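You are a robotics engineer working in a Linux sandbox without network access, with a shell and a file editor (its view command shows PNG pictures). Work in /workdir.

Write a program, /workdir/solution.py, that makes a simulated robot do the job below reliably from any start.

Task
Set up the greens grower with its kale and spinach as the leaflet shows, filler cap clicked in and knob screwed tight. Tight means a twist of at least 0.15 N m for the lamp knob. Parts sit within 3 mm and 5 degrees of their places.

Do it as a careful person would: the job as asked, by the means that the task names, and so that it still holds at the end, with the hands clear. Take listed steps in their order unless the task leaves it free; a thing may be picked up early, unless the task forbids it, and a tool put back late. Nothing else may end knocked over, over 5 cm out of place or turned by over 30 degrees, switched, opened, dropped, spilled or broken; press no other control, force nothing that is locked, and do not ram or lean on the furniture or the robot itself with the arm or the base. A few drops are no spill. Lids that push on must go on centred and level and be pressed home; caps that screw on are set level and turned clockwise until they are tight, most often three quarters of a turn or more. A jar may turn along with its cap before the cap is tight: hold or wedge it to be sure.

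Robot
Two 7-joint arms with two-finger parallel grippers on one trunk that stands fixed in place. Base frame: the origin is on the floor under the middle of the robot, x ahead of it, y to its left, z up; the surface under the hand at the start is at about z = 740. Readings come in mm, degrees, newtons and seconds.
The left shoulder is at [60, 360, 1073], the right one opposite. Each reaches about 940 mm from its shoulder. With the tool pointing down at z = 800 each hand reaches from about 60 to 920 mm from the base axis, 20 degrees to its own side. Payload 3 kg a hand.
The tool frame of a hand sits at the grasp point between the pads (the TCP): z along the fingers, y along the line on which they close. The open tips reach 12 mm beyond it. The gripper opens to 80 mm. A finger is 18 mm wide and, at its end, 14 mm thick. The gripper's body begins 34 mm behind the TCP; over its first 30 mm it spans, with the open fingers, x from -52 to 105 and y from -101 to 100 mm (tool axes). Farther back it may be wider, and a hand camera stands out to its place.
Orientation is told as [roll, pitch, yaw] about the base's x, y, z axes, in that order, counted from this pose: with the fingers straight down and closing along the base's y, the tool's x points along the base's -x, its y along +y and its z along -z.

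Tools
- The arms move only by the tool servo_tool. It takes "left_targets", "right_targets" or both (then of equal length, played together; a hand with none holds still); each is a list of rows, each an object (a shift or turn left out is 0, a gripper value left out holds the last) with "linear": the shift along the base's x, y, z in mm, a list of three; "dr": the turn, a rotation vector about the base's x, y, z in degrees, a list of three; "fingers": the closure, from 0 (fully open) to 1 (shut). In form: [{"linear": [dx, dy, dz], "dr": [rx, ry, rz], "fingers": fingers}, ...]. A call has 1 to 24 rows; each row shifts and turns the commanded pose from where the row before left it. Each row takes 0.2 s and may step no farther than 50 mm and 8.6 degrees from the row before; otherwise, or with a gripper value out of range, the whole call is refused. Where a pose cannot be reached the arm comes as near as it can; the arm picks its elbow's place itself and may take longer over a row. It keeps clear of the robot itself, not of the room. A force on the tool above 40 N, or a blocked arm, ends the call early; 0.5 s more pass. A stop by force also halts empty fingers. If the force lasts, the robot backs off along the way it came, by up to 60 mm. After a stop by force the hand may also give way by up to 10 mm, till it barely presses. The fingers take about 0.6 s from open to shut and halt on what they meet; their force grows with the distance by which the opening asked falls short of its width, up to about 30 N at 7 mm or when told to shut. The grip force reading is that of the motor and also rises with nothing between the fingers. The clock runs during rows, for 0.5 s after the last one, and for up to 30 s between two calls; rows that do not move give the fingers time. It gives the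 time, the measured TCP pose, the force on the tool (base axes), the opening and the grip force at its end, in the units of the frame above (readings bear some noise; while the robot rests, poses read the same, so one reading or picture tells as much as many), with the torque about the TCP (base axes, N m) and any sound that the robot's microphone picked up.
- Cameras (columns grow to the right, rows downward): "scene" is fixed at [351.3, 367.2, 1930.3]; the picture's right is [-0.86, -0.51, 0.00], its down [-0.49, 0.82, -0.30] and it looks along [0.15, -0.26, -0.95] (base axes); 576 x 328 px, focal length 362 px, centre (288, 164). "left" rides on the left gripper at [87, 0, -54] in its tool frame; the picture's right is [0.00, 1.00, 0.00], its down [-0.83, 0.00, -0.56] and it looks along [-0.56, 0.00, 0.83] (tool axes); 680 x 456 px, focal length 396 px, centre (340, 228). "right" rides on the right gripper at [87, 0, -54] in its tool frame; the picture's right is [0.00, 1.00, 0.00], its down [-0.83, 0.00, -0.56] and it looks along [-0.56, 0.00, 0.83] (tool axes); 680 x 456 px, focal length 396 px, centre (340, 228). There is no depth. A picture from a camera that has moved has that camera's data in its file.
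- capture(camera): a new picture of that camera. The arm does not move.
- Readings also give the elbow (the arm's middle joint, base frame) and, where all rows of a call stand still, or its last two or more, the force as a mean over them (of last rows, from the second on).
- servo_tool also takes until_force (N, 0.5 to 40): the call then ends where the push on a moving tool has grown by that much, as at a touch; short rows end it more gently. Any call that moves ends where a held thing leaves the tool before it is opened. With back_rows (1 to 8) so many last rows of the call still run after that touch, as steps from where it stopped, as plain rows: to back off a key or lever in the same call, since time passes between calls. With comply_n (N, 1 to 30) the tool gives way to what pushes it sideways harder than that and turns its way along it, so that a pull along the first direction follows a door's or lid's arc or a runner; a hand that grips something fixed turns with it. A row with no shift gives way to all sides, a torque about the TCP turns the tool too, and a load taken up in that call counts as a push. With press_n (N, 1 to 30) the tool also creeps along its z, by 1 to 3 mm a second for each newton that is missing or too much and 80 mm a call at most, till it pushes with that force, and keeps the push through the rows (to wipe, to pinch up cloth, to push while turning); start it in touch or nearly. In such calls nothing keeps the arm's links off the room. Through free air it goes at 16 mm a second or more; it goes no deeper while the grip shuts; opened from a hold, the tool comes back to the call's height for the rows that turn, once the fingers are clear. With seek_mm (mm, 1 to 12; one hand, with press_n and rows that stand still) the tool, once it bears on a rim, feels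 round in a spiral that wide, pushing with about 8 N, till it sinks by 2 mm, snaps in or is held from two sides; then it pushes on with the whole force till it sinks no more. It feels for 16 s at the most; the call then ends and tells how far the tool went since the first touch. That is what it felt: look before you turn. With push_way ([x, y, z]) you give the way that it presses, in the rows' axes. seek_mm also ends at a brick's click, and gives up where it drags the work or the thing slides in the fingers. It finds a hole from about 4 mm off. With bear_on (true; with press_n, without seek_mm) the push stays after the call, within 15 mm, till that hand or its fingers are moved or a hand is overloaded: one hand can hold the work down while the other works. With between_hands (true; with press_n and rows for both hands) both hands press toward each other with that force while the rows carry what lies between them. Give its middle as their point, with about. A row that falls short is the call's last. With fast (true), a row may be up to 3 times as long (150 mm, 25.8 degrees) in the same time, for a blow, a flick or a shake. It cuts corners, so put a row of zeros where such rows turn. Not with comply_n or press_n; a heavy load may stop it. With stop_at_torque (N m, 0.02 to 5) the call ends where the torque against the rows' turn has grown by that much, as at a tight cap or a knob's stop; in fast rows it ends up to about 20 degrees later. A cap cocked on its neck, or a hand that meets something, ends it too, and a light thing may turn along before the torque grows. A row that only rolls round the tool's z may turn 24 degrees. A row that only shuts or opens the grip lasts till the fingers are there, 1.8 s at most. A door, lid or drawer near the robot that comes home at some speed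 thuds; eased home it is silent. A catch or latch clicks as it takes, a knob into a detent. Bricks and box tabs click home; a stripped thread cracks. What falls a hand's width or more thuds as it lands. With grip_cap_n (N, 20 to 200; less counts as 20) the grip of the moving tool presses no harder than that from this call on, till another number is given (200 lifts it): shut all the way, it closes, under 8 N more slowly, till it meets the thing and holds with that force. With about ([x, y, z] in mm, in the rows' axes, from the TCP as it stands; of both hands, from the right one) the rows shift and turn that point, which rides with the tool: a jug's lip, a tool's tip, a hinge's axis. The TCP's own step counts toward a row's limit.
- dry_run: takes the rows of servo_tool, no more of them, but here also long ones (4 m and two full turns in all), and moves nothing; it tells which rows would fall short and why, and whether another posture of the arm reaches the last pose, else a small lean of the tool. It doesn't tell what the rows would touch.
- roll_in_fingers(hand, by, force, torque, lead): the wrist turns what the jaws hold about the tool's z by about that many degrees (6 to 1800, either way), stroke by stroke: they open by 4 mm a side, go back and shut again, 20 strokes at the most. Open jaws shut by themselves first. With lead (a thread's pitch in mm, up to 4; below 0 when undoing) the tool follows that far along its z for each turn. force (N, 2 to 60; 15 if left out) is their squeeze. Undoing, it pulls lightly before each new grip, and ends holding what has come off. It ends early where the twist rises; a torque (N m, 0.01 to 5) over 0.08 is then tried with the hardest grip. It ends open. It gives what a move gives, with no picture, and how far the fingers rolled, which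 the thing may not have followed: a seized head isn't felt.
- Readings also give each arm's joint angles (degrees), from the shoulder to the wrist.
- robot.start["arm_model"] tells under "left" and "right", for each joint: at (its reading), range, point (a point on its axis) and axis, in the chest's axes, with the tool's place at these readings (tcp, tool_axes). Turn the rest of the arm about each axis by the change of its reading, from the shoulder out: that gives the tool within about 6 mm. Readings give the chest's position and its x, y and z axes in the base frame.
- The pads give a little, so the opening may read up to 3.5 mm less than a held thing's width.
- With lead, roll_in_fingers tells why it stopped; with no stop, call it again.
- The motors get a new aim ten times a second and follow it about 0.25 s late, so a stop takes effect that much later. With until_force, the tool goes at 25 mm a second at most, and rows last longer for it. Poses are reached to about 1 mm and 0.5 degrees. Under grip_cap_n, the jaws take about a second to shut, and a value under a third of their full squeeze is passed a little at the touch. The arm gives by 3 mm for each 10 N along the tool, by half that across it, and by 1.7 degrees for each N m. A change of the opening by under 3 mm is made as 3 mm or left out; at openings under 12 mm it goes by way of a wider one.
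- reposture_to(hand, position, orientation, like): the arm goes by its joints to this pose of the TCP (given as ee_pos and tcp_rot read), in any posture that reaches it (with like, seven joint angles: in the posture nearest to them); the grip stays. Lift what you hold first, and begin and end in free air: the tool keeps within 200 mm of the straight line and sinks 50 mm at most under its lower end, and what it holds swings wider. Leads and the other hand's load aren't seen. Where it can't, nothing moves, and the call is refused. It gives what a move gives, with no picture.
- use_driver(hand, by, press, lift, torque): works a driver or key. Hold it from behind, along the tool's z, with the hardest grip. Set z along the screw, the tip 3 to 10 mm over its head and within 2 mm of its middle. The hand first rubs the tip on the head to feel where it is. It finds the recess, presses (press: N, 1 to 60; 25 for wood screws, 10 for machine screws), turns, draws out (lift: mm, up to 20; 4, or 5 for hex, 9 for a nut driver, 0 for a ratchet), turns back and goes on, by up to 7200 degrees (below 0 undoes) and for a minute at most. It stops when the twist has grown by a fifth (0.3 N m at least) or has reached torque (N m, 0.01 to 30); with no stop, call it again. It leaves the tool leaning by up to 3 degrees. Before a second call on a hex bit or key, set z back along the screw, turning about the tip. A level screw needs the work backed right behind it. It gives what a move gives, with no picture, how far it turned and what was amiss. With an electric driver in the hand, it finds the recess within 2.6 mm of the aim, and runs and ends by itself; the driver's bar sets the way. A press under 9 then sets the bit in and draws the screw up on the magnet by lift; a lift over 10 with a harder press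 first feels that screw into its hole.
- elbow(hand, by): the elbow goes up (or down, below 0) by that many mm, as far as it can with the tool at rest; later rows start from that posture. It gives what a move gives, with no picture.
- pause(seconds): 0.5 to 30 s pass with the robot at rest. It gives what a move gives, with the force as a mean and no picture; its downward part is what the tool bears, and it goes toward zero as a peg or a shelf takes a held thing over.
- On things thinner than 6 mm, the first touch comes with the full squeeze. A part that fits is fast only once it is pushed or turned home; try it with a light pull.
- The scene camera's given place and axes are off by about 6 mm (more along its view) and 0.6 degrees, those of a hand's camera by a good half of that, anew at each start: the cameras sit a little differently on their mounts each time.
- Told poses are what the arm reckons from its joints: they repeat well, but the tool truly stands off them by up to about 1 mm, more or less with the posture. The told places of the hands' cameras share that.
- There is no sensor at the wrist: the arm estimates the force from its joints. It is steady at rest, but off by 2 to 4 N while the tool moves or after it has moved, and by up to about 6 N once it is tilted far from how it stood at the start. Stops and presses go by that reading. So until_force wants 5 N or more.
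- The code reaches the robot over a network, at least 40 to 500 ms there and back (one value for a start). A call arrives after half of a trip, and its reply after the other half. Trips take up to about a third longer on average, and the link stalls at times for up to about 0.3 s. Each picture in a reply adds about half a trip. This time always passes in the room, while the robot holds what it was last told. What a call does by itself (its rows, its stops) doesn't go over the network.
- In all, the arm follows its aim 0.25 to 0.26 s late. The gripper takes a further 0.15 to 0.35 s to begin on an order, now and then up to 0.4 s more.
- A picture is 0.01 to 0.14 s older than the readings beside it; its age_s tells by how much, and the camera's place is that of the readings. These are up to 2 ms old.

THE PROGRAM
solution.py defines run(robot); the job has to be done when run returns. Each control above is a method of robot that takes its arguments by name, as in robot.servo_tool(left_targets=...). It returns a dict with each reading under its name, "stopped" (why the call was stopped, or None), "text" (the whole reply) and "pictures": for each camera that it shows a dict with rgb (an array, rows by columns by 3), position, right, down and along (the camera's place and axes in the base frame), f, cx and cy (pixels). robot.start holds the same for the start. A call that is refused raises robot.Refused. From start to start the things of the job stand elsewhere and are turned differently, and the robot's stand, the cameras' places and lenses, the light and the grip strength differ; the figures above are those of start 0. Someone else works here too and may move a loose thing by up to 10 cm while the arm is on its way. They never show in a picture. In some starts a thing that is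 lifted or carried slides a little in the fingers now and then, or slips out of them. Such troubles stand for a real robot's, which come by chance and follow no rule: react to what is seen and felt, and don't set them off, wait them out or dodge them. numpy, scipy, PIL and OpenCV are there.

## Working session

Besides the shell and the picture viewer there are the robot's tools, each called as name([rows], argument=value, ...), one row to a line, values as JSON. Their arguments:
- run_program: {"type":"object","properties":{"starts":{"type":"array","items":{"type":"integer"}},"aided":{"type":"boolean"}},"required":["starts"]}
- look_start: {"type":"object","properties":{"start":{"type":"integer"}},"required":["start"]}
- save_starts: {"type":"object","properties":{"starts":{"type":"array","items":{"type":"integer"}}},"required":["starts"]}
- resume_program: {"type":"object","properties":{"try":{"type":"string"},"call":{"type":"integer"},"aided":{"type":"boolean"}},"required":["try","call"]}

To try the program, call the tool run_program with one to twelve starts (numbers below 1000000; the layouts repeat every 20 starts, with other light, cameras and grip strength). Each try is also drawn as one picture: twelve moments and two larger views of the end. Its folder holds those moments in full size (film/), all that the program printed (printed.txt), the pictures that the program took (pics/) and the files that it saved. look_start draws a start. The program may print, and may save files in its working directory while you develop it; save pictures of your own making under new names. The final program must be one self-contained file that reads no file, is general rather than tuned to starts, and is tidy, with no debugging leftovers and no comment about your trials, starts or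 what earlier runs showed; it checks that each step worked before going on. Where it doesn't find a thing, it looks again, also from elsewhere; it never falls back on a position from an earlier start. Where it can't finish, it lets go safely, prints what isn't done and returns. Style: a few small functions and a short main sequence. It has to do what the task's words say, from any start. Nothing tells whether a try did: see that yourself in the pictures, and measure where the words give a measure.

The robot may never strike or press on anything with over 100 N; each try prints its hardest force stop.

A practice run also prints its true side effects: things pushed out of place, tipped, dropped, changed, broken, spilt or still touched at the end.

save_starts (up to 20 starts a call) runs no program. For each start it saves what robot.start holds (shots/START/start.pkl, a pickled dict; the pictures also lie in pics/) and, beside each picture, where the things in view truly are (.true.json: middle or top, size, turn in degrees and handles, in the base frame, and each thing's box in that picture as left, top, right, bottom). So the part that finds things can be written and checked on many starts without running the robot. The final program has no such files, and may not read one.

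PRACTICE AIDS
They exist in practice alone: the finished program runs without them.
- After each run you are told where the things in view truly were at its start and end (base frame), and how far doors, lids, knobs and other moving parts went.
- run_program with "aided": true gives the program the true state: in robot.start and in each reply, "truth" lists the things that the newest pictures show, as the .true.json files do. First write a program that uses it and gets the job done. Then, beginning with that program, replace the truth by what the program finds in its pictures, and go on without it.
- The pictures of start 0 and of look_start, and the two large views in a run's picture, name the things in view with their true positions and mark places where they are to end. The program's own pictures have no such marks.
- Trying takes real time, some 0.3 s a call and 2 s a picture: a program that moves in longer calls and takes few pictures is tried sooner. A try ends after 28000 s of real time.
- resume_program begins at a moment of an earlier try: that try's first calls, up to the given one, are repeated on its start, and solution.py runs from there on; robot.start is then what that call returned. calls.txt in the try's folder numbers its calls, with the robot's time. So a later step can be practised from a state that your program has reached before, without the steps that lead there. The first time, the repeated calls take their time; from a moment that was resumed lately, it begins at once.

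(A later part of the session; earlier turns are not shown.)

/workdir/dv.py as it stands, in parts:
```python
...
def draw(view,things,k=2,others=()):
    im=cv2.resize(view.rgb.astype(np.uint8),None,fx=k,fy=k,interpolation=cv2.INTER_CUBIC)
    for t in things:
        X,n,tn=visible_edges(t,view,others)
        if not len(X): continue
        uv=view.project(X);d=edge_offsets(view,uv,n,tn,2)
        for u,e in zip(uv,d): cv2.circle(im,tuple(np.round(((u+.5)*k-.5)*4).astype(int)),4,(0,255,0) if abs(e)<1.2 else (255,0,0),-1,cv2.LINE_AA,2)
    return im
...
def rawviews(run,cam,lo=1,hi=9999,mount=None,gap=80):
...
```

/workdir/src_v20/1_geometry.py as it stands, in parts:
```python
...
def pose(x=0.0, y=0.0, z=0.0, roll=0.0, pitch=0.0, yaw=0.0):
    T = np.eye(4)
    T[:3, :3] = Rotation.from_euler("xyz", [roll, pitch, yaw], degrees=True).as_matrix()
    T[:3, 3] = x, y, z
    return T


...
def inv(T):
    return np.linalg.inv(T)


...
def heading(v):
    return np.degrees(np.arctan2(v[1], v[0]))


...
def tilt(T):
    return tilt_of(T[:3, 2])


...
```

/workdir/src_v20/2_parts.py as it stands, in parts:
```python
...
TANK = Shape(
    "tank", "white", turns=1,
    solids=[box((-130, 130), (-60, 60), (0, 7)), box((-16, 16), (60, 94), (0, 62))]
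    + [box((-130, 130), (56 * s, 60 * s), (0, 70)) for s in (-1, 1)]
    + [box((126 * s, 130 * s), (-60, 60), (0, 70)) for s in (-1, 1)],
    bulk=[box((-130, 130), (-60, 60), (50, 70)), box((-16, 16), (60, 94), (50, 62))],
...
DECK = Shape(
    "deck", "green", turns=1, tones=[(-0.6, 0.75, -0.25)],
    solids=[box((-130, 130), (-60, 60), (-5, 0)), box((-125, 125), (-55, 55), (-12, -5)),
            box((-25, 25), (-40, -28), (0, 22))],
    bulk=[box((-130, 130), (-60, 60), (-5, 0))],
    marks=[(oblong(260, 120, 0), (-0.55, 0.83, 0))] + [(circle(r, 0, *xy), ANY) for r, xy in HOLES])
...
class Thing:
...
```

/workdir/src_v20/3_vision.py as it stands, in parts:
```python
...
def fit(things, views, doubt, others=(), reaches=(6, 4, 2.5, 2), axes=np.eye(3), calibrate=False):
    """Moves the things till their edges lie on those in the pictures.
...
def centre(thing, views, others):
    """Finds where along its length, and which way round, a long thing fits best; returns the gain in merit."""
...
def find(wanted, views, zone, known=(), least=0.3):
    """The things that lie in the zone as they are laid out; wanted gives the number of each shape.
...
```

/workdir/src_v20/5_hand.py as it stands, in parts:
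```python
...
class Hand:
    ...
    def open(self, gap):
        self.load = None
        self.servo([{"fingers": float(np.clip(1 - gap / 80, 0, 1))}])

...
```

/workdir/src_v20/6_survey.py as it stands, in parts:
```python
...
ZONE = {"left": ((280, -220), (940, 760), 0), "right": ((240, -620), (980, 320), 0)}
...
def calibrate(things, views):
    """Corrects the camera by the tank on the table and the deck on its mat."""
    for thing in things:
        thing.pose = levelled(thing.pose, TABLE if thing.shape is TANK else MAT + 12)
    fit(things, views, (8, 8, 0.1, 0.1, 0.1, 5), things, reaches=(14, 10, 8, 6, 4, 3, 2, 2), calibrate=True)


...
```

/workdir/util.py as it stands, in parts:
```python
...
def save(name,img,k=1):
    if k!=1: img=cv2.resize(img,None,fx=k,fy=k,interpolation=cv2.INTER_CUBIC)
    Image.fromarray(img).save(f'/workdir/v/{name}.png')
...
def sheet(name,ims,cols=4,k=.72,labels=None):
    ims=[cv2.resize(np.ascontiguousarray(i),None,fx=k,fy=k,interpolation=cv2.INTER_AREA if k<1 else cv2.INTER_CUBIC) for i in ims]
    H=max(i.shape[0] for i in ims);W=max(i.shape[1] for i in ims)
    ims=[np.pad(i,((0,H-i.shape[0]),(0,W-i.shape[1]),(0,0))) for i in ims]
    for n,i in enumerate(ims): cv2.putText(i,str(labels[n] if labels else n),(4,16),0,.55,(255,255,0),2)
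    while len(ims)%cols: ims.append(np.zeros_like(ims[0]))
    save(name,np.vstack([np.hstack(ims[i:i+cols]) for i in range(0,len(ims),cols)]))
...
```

View /workdir/v/b.png

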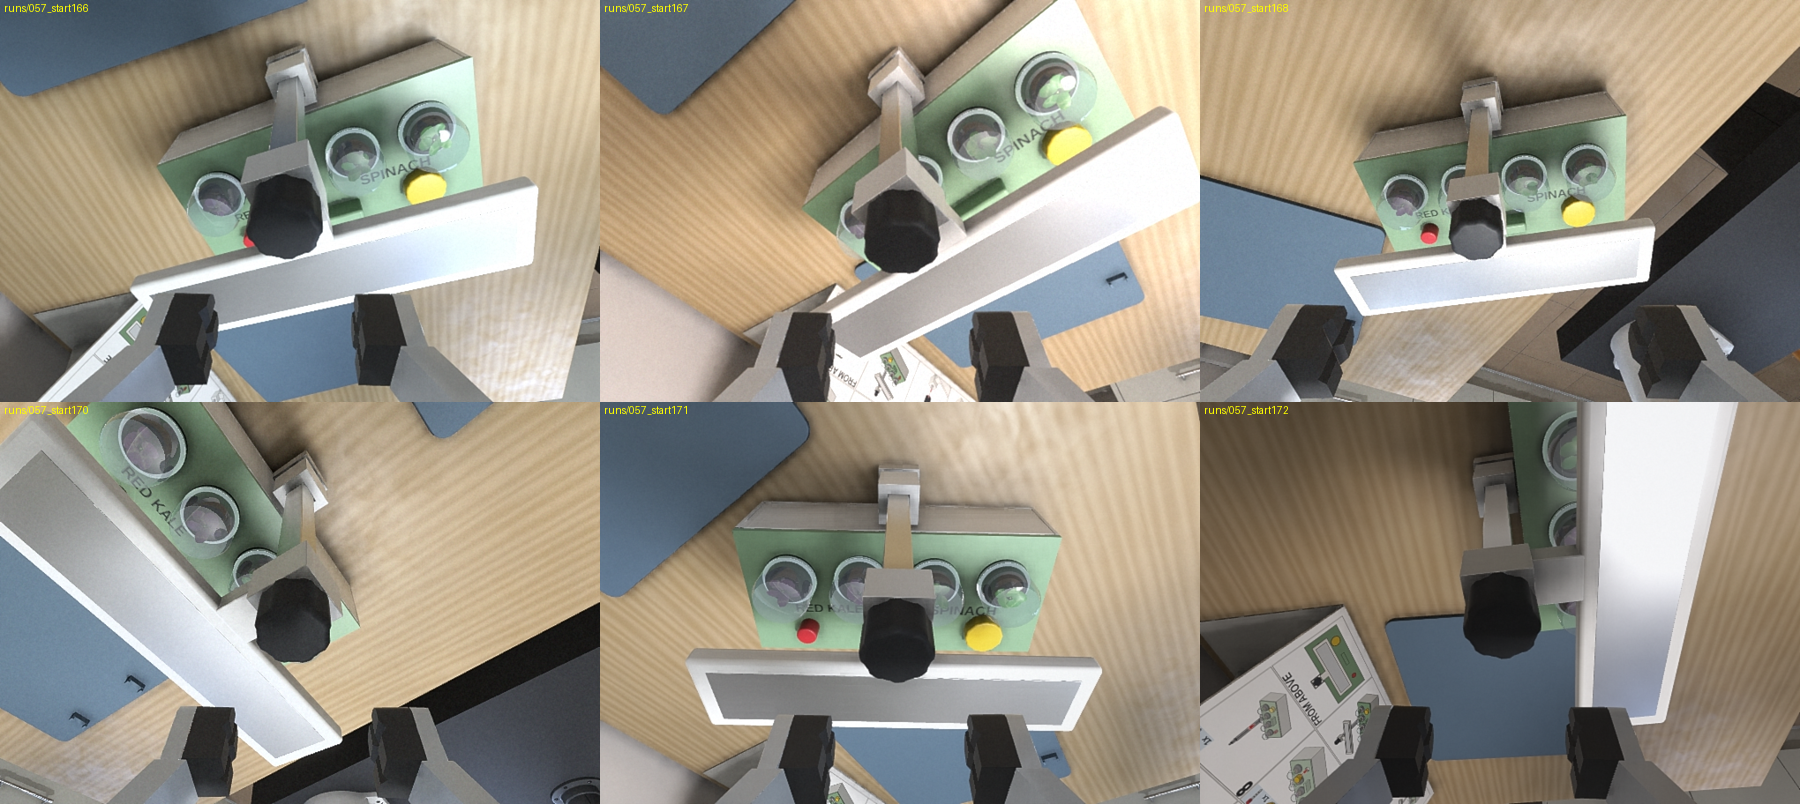

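```bash
cd /workdir && cat > t3.py <<'E'
from PIL import Image,ImageDraw
import glob
L=[('057_start166',n) for n in (96,103,106,111,114,117,125,129)]+[('053_start157',n) for n in (129,136,139,144,146,149,157,163)]
W=Image.new('RGB',(1800,302*4))
for i,(r,n) in enumerate(L):
    f=glob.glob(f'runs/{r}/pics/{n:03d}_*.png')[0]
    t=Image.open(f).convert('RGB').resize((450,302));ImageDraw.Draw(t).text((4,2),f'{r} {n}',fill=(255,0,0));W.paste(t,(450*(i%4),302*(i//4)))
W.save('v/a.png')
E
python3 t3.py; sed -n 80,120p runs/057_start166/calls.txt | tr '\n' ';'; echo; grep -h "depth.*deck" runs/0[345]*/log.txt | awk '{$1="";print}' | sort | uniq -c | sort -k1,1nr | awk '{$1="";print}' | tr '\n' ';' | cut -c1-2500
```

```text
80 177.0 s servo_tool;81 178.4 s servo_tool;82 179.7 s servo_tool;83 180.8 s servo_tool;84 183.1 s reposture_to;85 183.2 s capture;86 184.5 s servo_tool;87 184.6 s capture;88 185.9 s servo_tool;89 187.7 s servo_tool;90 188.6 s servo_tool;91 189.4 s servo_tool;92 189.4 s capture;93 192.2 s reposture_to;94 193.3 s servo_tool;95 193.4 s capture;96 198.3 s reposture_to;97 198.4 s capture;98 202.3 s reposture_to;99 204.4 s servo_tool;100 206.4 s servo_tool;101 222.6 s servo_tool;102 224.4 s servo_tool;103 225.8 s servo_tool;104 225.8 s capture;105 226.9 s servo_tool;106 230.3 s reposture_to;107 231.9 s servo_tool;108 232.0 s capture;109 236.7 s reposture_to;110 236.8 s capture;111 239.7 s reposture_to;112 239.8 s capture;113 242.4 s reposture_to;114 242.5 s capture;115 247.0 s reposture_to;116 247.1 s capture;117 252.7 s reposture_to;118 252.8 s capture;119 257.4 s reposture_to;120 257.4 s capture;
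 depth after seek deck [-1.82 1.85 -0.78]; depth after seek deck [-2.12 0.02 0.53]; depth deck [ 0.03 -0.63 0.25]; depth deck [ 0.04 -0.32 0.15]; depth deck [ 0.08 -0.48 4.63]; depth deck [ 0.13 -0.09 -0.07]; depth deck [ 0.14 0.18 -0.02]; depth deck [ 0.26 -0.25 -0.23]; depth deck [ 0.26 -0.35 0.23]; depth deck [ 0.3 -0.15 -0.46]; depth deck [ 0.34 -0.03 0.31]; depth deck [ 0.55 -0.14 -0.08]; depth deck [ 0.73 -0.15 4.12]; depth deck [-0. -0.42 0.1 ]; depth deck [-0.04 0.29 -0.02]; depth deck [-0.08 -0.07 0.04]; depth deck [-0.1 0.58 2.38]; depth deck [-0.15 -1.11 1.94]; depth deck [-0.2 0.18 0.1 ]; depth deck [-0.24 0.31 4.29]; depth deck [-0.26 -0.44 0.03]; depth deck [-0.27 -0.25 0.04]; depth deck [-0.32 0.45 -0.06]; depth deck [-0.32 0.65 2.22]; depth deck [-0.33 0.43 4.44]; depth deck [-0.43 -0.74 0.86]; depth deck [-0.45 0.62 1.11]; depth deck [-0.5 0.72 1.02]; depth deck [-0.75 1.06 2.3 ]; depth deck [0. 0.47 0.33]; depth deck [0.01 0.71 1.55]; depth deck [0.15 0.47 1.12]; depth deck [0.23 0.57 0.7 ]; depth deck [0.31 1.96 2.06]; depth deck [0.36 0.29 1.46]; depth deck [0.43 0.49 0.69]; depth deck [0.48 0.81 3.36];
```

View /workdir/v/a.png

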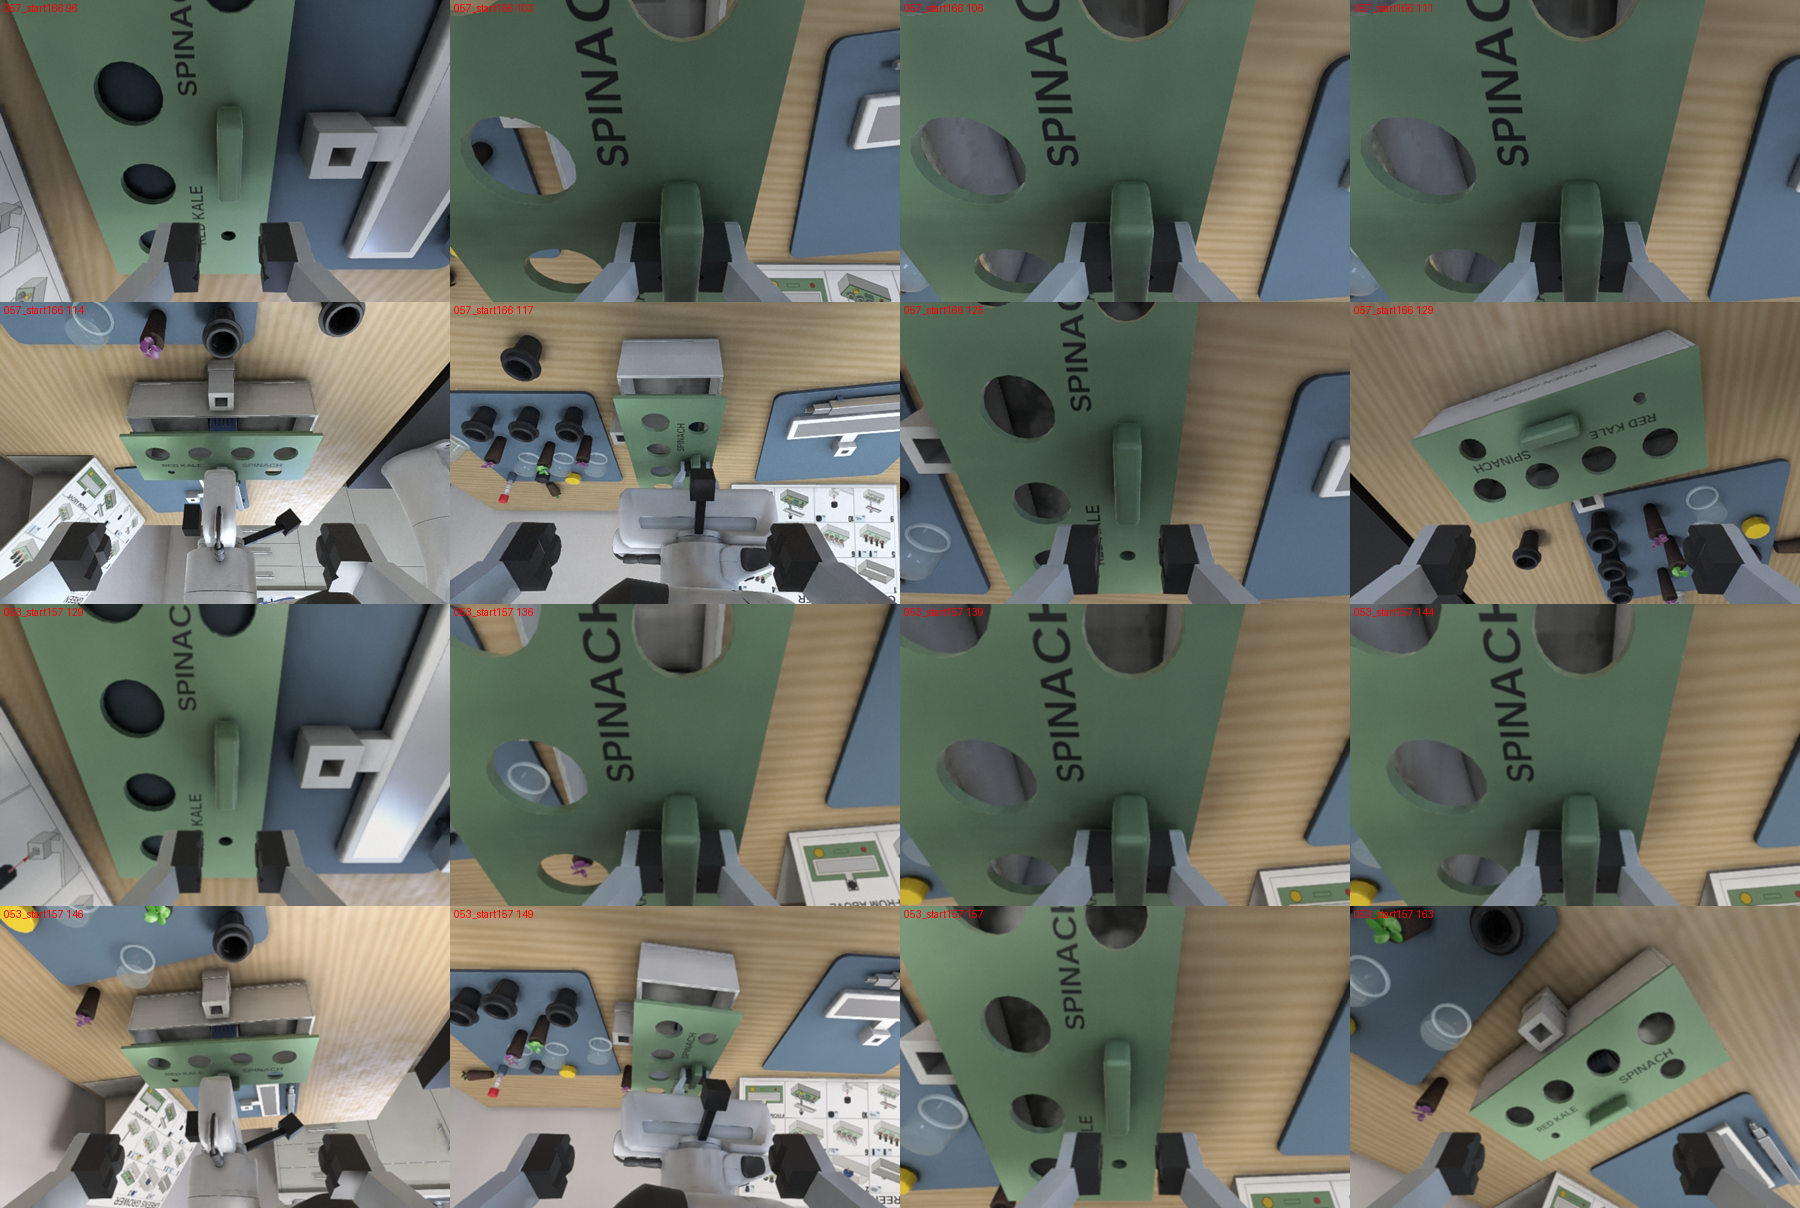

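```bash
cd /workdir && cat > r9.py <<'E'
from dv import *
np.set_printoptions(suppress=True)
ims=[]
for run,before,after,final in(('057_start166',(89,91),(129,138),(203,210)),('053_start157',(122,124),(161,170),(234,243))):
    L=rawviews(run,'left',1,22)
    for _ in range(2):
        found=find({TANK:1,DECK:1},L[:5],ZONE['left']);calibrate(found,L[:5])
    tank,deck=sorted(found,key=lambda t:t.shape is DECK);centre(tank,L,[deck]);calibrate(found,L);m=L[0].mount
    B=rawviews(run,'left',*before,m);t=find({TANK:1},B,ZONE['left'])[0];centre(t,B,[]);fit([t],B,(3,3,.3,.1,.1,2));print(run,'tank before',t.pose[:3,3].round(1),round(heading(t.pose[:3,0]),1),round(t.support,2))
    for rng in(after,final):
        A=rawviews(run,'left',*rng,m)
        if not A: continue
        best=None
        for x,y in itertools.product((-12,-6,0,6,12),repeat=2):
            d=Thing(DECK,t.pose@pose(x,y,75));fit([d],A,(5,5,3,3,3,3),reaches=(12,8,5,3,2))
            if not best or d.support>best.support: best=d
        rel=inv(t.pose)@best.pose;print('  deck',[v.n for v in A],rel[:3,3].round(1),'yaw',round(heading(rel[:3,0]),1),'tilt',round(tilt(best.pose),1),round(best.support,2))
        if rng is after: ims+=[draw(v,[best],1.3) for v in A[:2]]
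sheet('a',ims,2,1)
E
python3 r9.py; grep -h -A14 "depth deck \[ 0.08 -0.48  4.63\]\|depth deck \[-0.33  0.43  4.44\]\|depth deck \[ 0.73 -0.15  4.12\]" runs/0[345]*/log.txt | cut -c1-210 | head -60; grep -h -B9 "depth deck \[ 0.08 -0.48  4.63\]\|depth deck \[-0.33  0.43  4.44\]" runs/0[345]*/log.txt | cut -c1-210
```

```text
057_start166 tank before [495.4 179.6 739.6] -179.0 0.99
  deck [129, 132, 134, 136, 138] [ 6.3 -3.5 75.7] yaw 2.5 tilt 0.2 0.88
  deck [210] [ 6.2 -4.  75.4] yaw 2.6 tilt 0.1 0.65
053_start157 tank before [596.8  76.7 739.9] 171.8 0.93
  deck [161, 163, 165, 168, 170] [ 4.3 -4.8 75.3] yaw 2.9 tilt 0.1 0.8
  deck [243] [ 6.1 -3.7 75.4] yaw 3.1 tilt 0.3 0.53
197 depth deck [-0.33  0.43  4.44]
198    #74 servo l {'n': 2, 'd': [0.0, 0.0, 16.0]} [573.6, 58.2, 849.5] [1.1, 0.4, -3.4] F [-0.2, 0.5, -2.5] g 11.9 31.3  
199    #75 servo l {'n': 1, 'd': [0.3, -0.4, 9.6]} [573.5, 57.3, 859.1] [1.6, 0.2, -3.3] F [0.3, 0.4, -2.4] g 11.9 30.6  
199    #76 capture left
202    #77 repos r {} [571.5, -208.3, 1025.8] [0.0, -23.0, 90.1] F [1.6, -1.0, -0.8] g 53.5 0.1  
204    #78 servo r {'n': 1, 'd': [0, 0, 0], 'f': 0.0} [571.5, -208.7, 1025.7] [0.0, -23.0, 90.0] F [1.2, -0.9, -0.6] g 79.9 0.0  
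204    #79 capture right
209    #80 repos r {} [345.3, -34.8, 1024.9] [0.0, -23.2, 14.9] F [-0.3, -3.0, 0.8] g 79.9 0.0  
209    #81 capture right
213    #82 repos r {} [379.8, -539.6, 1060.1] [0.3, -0.1, -0.1] F [0.8, -2.2, -1.8] g 79.9 0.0  
215    #83 servo l {'n': 2, 'd': [-0.9, 0.2, -18.4]} [572.9, 57.2, 840.7] [0.7, 0.3, -3.4] F [0.8, 1.0, -0.8] g 11.9 31.1  
218    #84 servo l {'until_force': 6, 'n': 13, 'd': [0.0, 0.0, -24.0]} [573.2, 58.4, 829.6] [0.4, 0.3, -3.4] F [0.0, 0.0, -1.5] g 11.9 30.5 STOP row 9 (left hand): force 
218 depth deck [0.43 0.49 0.69]
219    #85 servo l {'n': 1, 'd': [0, 0, 0], 'f': 0.73} [572.7, 57.7, 829.8] [0.7, 0.7, -3.3] F [-0.1, -0.2, 0.1] g 22.1 0.1  
221    #86 servo l {'n': 4, 'd': [0.0, 0.0, 50.0]} [572.8, 57.7, 879.0] [0.7, 0.7, -3.3] F [0.4, 0.2, -0.1] g 22.1 0.0  
--
185 depth deck [ 0.73 -0.15  4.12]
186    #74 servo l {'n': 2, 'd': [0.0, 0.0, 16.0]} [653.1, 48.5, 848.5] [-0.2, 0.0, 164.1] F [0.3, 0.0, -3.3] g 12.1 35.1  
187    #75 servo l {'n': 1, 'd': [-0.7, 0.1, 9.9]} [651.6, 48.2, 858.2] [-0.7, -0.5, 164.6] F [0.5, 0.4, -3.5] g 12.1 34.9  
187    #76 capture left
189    #77 repos r {} [581.8, -210.7, 1024.8] [0.1, -23.0, 74.9] F [-0.3, -1.9, 0.3] g 53.3 0.1  
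191    #78 servo r {'n': 1, 'd': [0, 0, 0], 'f': 0.0} [581.9, -210.8, 1024.9] [0.1, -23.1, 74.9] F [-0.2, -1.9, 0.3] g 80.0 0.1  
191    #79 capture right
195    #80 repos r {} [408.2, 15.9, 1025.6] [-0.1, -23.1, 0.2] F [0.8, -0.3, 1.0] g 80.0 0.1  
195    #81 capture right
199    #82 repos r {} [379.9, -539.8, 1060.0] [0.1, 0.0, 0.2] F [0.3, 0.4, 0.7] g 80.0 0.1  
201    #83 servo l {'n': 2, 'd': [1.0, -1.3, -18.1]} [653.7, 46.4, 840.6] [-0.6, -0.4, 164.6] F [0.6, 1.1, -2.5] g 12.1 35.0  
204    #84 servo l {'until_force': 6, 'n': 13, 'd': [0.0, 0.0, -24.0]} [653.7, 46.4, 828.8] [-0.1, -0.1, 164.3] F [0.0, 0.7, 1.3] g 12.1 34.5 STOP row 10 (left hand): force 
204 depth deck [-0.2   0.18  0.1 ]
204    #85 servo l {'n': 1, 'd': [0, 0, 0], 'f': 0.72} [653.3, 47.0, 828.5] [-0.4, -0.5, 164.2] F [0.7, 0.3, 0.4] g 22.0 0.0  
206    #86 servo l {'n': 4, 'd': [0.0, 0.0, 50.0]} [653.3, 47.1, 878.4] [-0.4, -0.5, 164.3] F [0.4, 1.9, -1.3] g 22.0 0.1  
--
496 depth deck [ 0.08 -0.48  4.63]
503    #207 servo l {'press_n': 8, 'seek_mm': 4, 'n': 3, 'd': [0, 0, 0]} [545.2, 161.5, 828.7] [0.0, 1.0, 1.6] F [1.0, -1.1, -2.4] g 12.1 26.3 STOP row 3 (left hand): it sank and bears again, or is held from tw
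503 depth after seek deck [-2.12  0.02  0.53]
504    #208 servo l {'n': 1, 'd': [0, 0, 0], 'f': 0.72} [545.5, 161.4, 829.1] [0.1, 1.0, 1.6] F [1.2, -0.9, -0.9] g 21.8 0.1  
506    #209 servo l {'n': 4, 'd': [0.0, 0.0, 50.0]} [545.2, 162.0, 879.3] [0.1, 1.0, 1.6] F [-1.2, -1.1, 1.3] g 21.8 0.2  
506    #210 capture left
506   fit deck [210] d [-1.08 -0.95 -0.21] [-0.3 -0.4  0.4] sup 0.59
506 seated deck [-1.  -1.  -0.2] 0.5 0.59 0.86
506 STEP 2 basket after call 210
506 plan basket 0
509    #211 servo l {'n': 2, 'd': [0.0, 0.0, 48.5]} [545.5, 161.3, 927.4] [0.1, 0.9, 1.6] F [0.0, -1.1, 0.3] g 21.8 0.2  
512    #212 repos l {} [379.1, 539.8, 1060.4] [-0.3, 0.0, 0.2] F [-1.7, 1.7, 2.4] g 21.8 0.0  
515    #213 repos r {} [543.3, -81.9, 927.0] [-0.1, 0.1, 30.5] F [1.2, -0.9, 1.2] g 79.6 0.2  
518    #214 servo r {'n': 1, 'd': [0, 0, 0], 'f': 0.43} [543.4, -81.9, 927.2] [-0.1, 0.1, 30.5] F [-0.3, -1.5, 0.5] g 45.6 0.1  
519    #215 servo r {'n': 2, 'd': [0.0, 0.0, -62.1]} [543.1, -81.8, 864.5] [-0.1, 0.2, 30.4] F [0.4, 0.5, 0.4] g 45.6 0.1  
192   fit deck [71] d [-0.8   0.29 -2.95] [ 1.1 -2.9 -0.4] sup 0.30
192   fit deck [71] d [ 0.79 -0.14  0.01] [-0.4  1.3  0.2] sup 0.17
192   fit deck [71] d [ 1.01 -0.65 -0.62] [-0.5 -2.5 -0. ] sup 0.13
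192   fit deck [71] d [-3.1   0.16  1.32] [-0.4 -2.5  0.2] sup 0.12
192   fit deck [71] d [-1.67  0.23  0.85] [0.7 1.2 0.1] sup 0.22
192   fit deck [71] d [-0.64  0.41 -0.22] [-0.5  1.9  0.3] sup 0.14
192   fit deck [71] d [ 0.51 -0.71 -1.3 ] [-0.3 -1.3 -0.7] sup 0.20
195    #72 servo l {'n': 2, 'd': [-0.1, -0.4, -17.8]} [573.3, 58.1, 841.9] [0.7, 0.1, -3.4] F [1.5, 1.0, -1.2] g 11.9 31.3  
197    #73 servo l {'until_force': 6, 'n': 13, 'd': [0.0, 0.0, -24.0]} [573.3, 58.1, 833.8] [0.7, 0.1, -3.4] F [0.5, 0.1, -0.9] g 11.9 31.4 STOP row 6 (left hand): force 
197 depth deck [-0.33  0.43  4.44]
--
476    #198 servo l {'n': 1, 'd': [0.7, -1.1, 11.7]} [548.3, 159.0, 859.3] [1.9, 0.2, 1.9] F [0.5, -1.1, -1.9] g 12.1 26.0  
476    #199 capture left
480    #200 repos r {} [548.4, -150.7, 957.2] [0.0, -37.7, 90.2] F [-0.4, -0.4, -0.2] g 79.6 0.1  
480    #201 capture right
486    #202 repos r {} [321.7, 68.1, 1025.6] [-0.2, -23.1, 15.1] F [1.1, 0.2, 1.3] g 79.6 0.0  
486    #203 capture right
490    #204 repos r {} [379.7, -540.0, 1059.7] [0.0, 0.0, -0.1] F [1.2, 1.4, -0.4] g 79.6 0.0  
493    #205 servo l {'n': 2, 'd': [-0.4, 1.0, -19.2]} [547.6, 160.1, 839.8] [0.5, 0.5, 1.7] F [-0.6, -1.4, -1.9] g 12.1 25.8  
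496    #206 servo l {'until_force': 6, 'n': 13, 'd': [0.0, 0.0, -24.0]} [547.4, 161.0, 832.8] [0.4, 0.4, 1.4] F [-1.9, -1.3, -0.5] g 12.1 26.4 STOP row 6 (left hand): force 
496 depth deck [ 0.08 -0.48  4.63]
```

View /workdir/v/a.png

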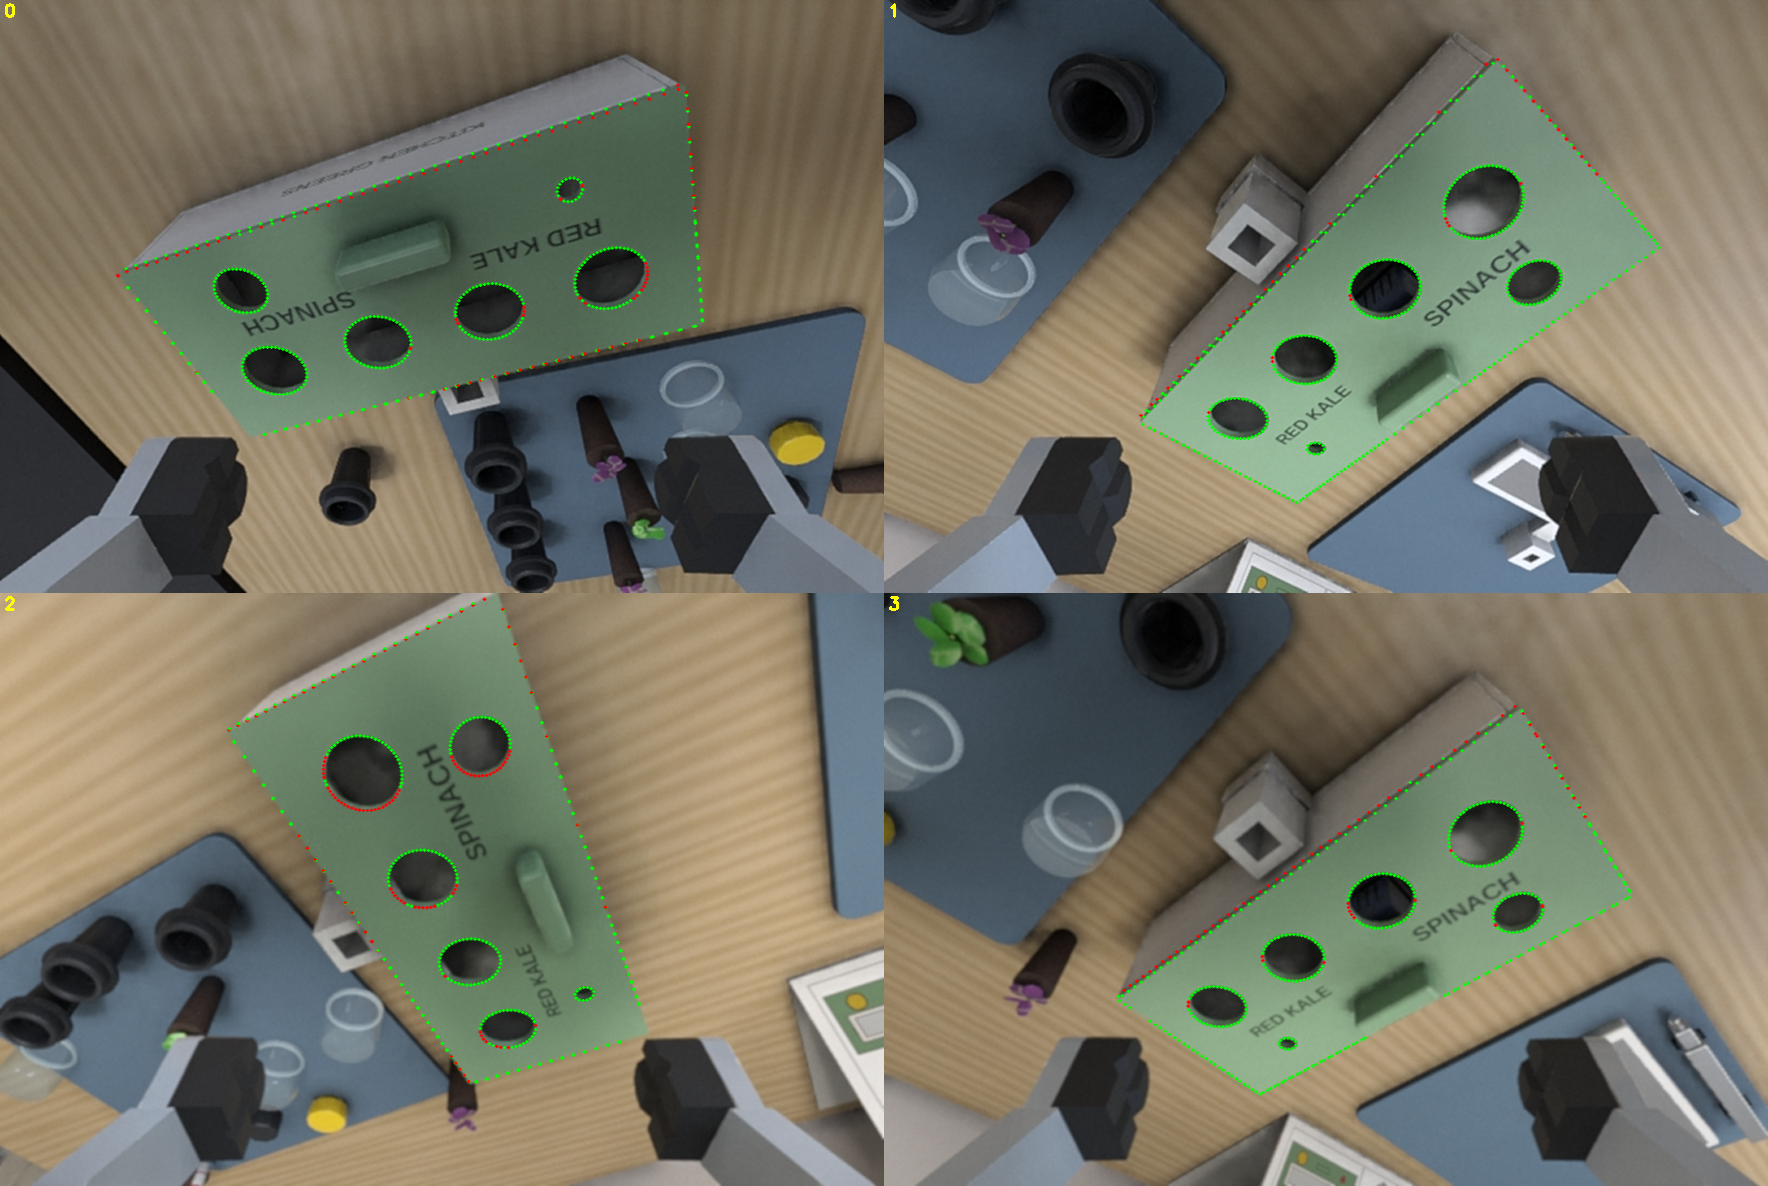

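View /workdir/runs/057_start168/film.png

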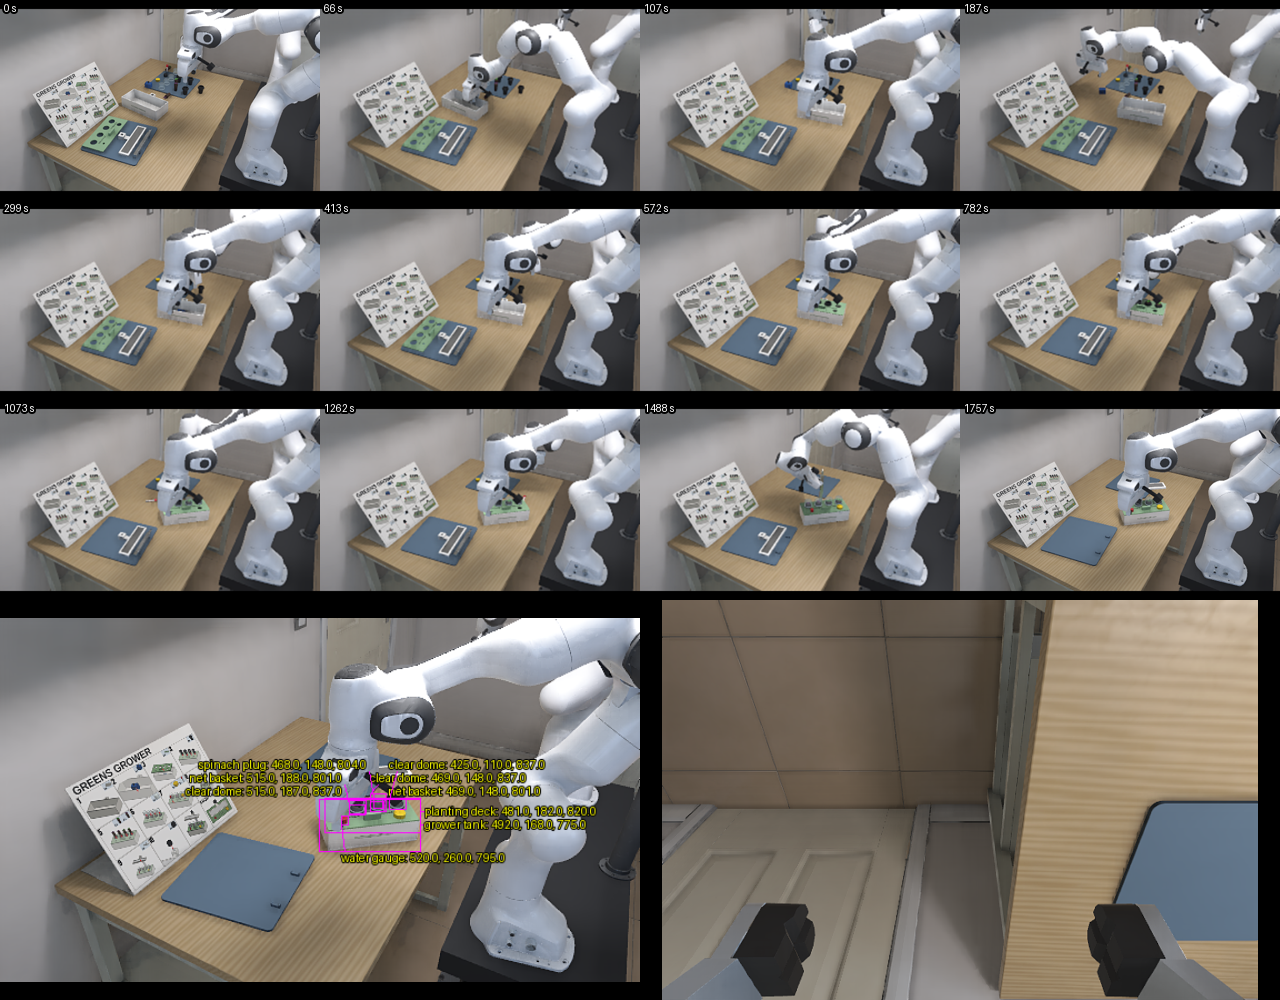

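```bash
cd /workdir && ls runs/057_start168/pics | grep png | sort -n | sed 's/_left.png/L/;s/_right.png/R/' | tr '\n' ' '
```

```text
000L 000R 000_scene.png 003L 006L 008L 011L 013L 016L 018L 021L 026L 039L 042L 046R 048R 051R 053R 056R 058R 061R 063R 068R 077R 080R 082R 084R 087R 090L 093L 095L 100L 117R 119R 121R 126R 135R 138R 140R 142R 144R 147R 149R 151R 155R 164R 166R 168R 171R 173R 175R 177R 180R 184R 191R 200R 202R 204R 209R 217R 226R 228R 230R 232R 234R 236R 238R 241R 245R 252R 254R 259R 265L 267L 271L 279L 281L 286L 292R 300R 302R 307R 312R 319R 321R 327R 332R 339R 341R 346R 352R 359R 361R 366R 371R 379R 381R 386R 391R 402L 404L 413R 415R 419R 427R 429R 434R 439R 454R 456R 458R 462R 472L 475L 484R 486R 490R 497R 499R 505R 510R 517R 519R 524R 529R 536R 538R 544R 549R 556R 558R 563R 568R 578R 580R 582R 584R 586R 588R 590R 592R 597L 608L 610L 615L 629R 631R 635L 637L 639L 645R 663R 665R 668L 670L 672L 675R 678R 680R 682R 684R 688R 705R 707R 710L 712L 714L 718R 720R 722R 724R 726R 730R 745R 747R 749R 753R 761R 763R 765R 767R 769R 771R 773R 776R 780R 788R 790R 792R 794R 796R 798R 800R 802R 807R 821R 823R 825R 829R 839L 841L 851R 853R 857R 864R 866R 872R 876L 878L 882L 893R 895R 905L 907L 909L 911L 915L 922L 924L 929L 935R 942R 944R 949R 954L 967R 971R 973R 
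```

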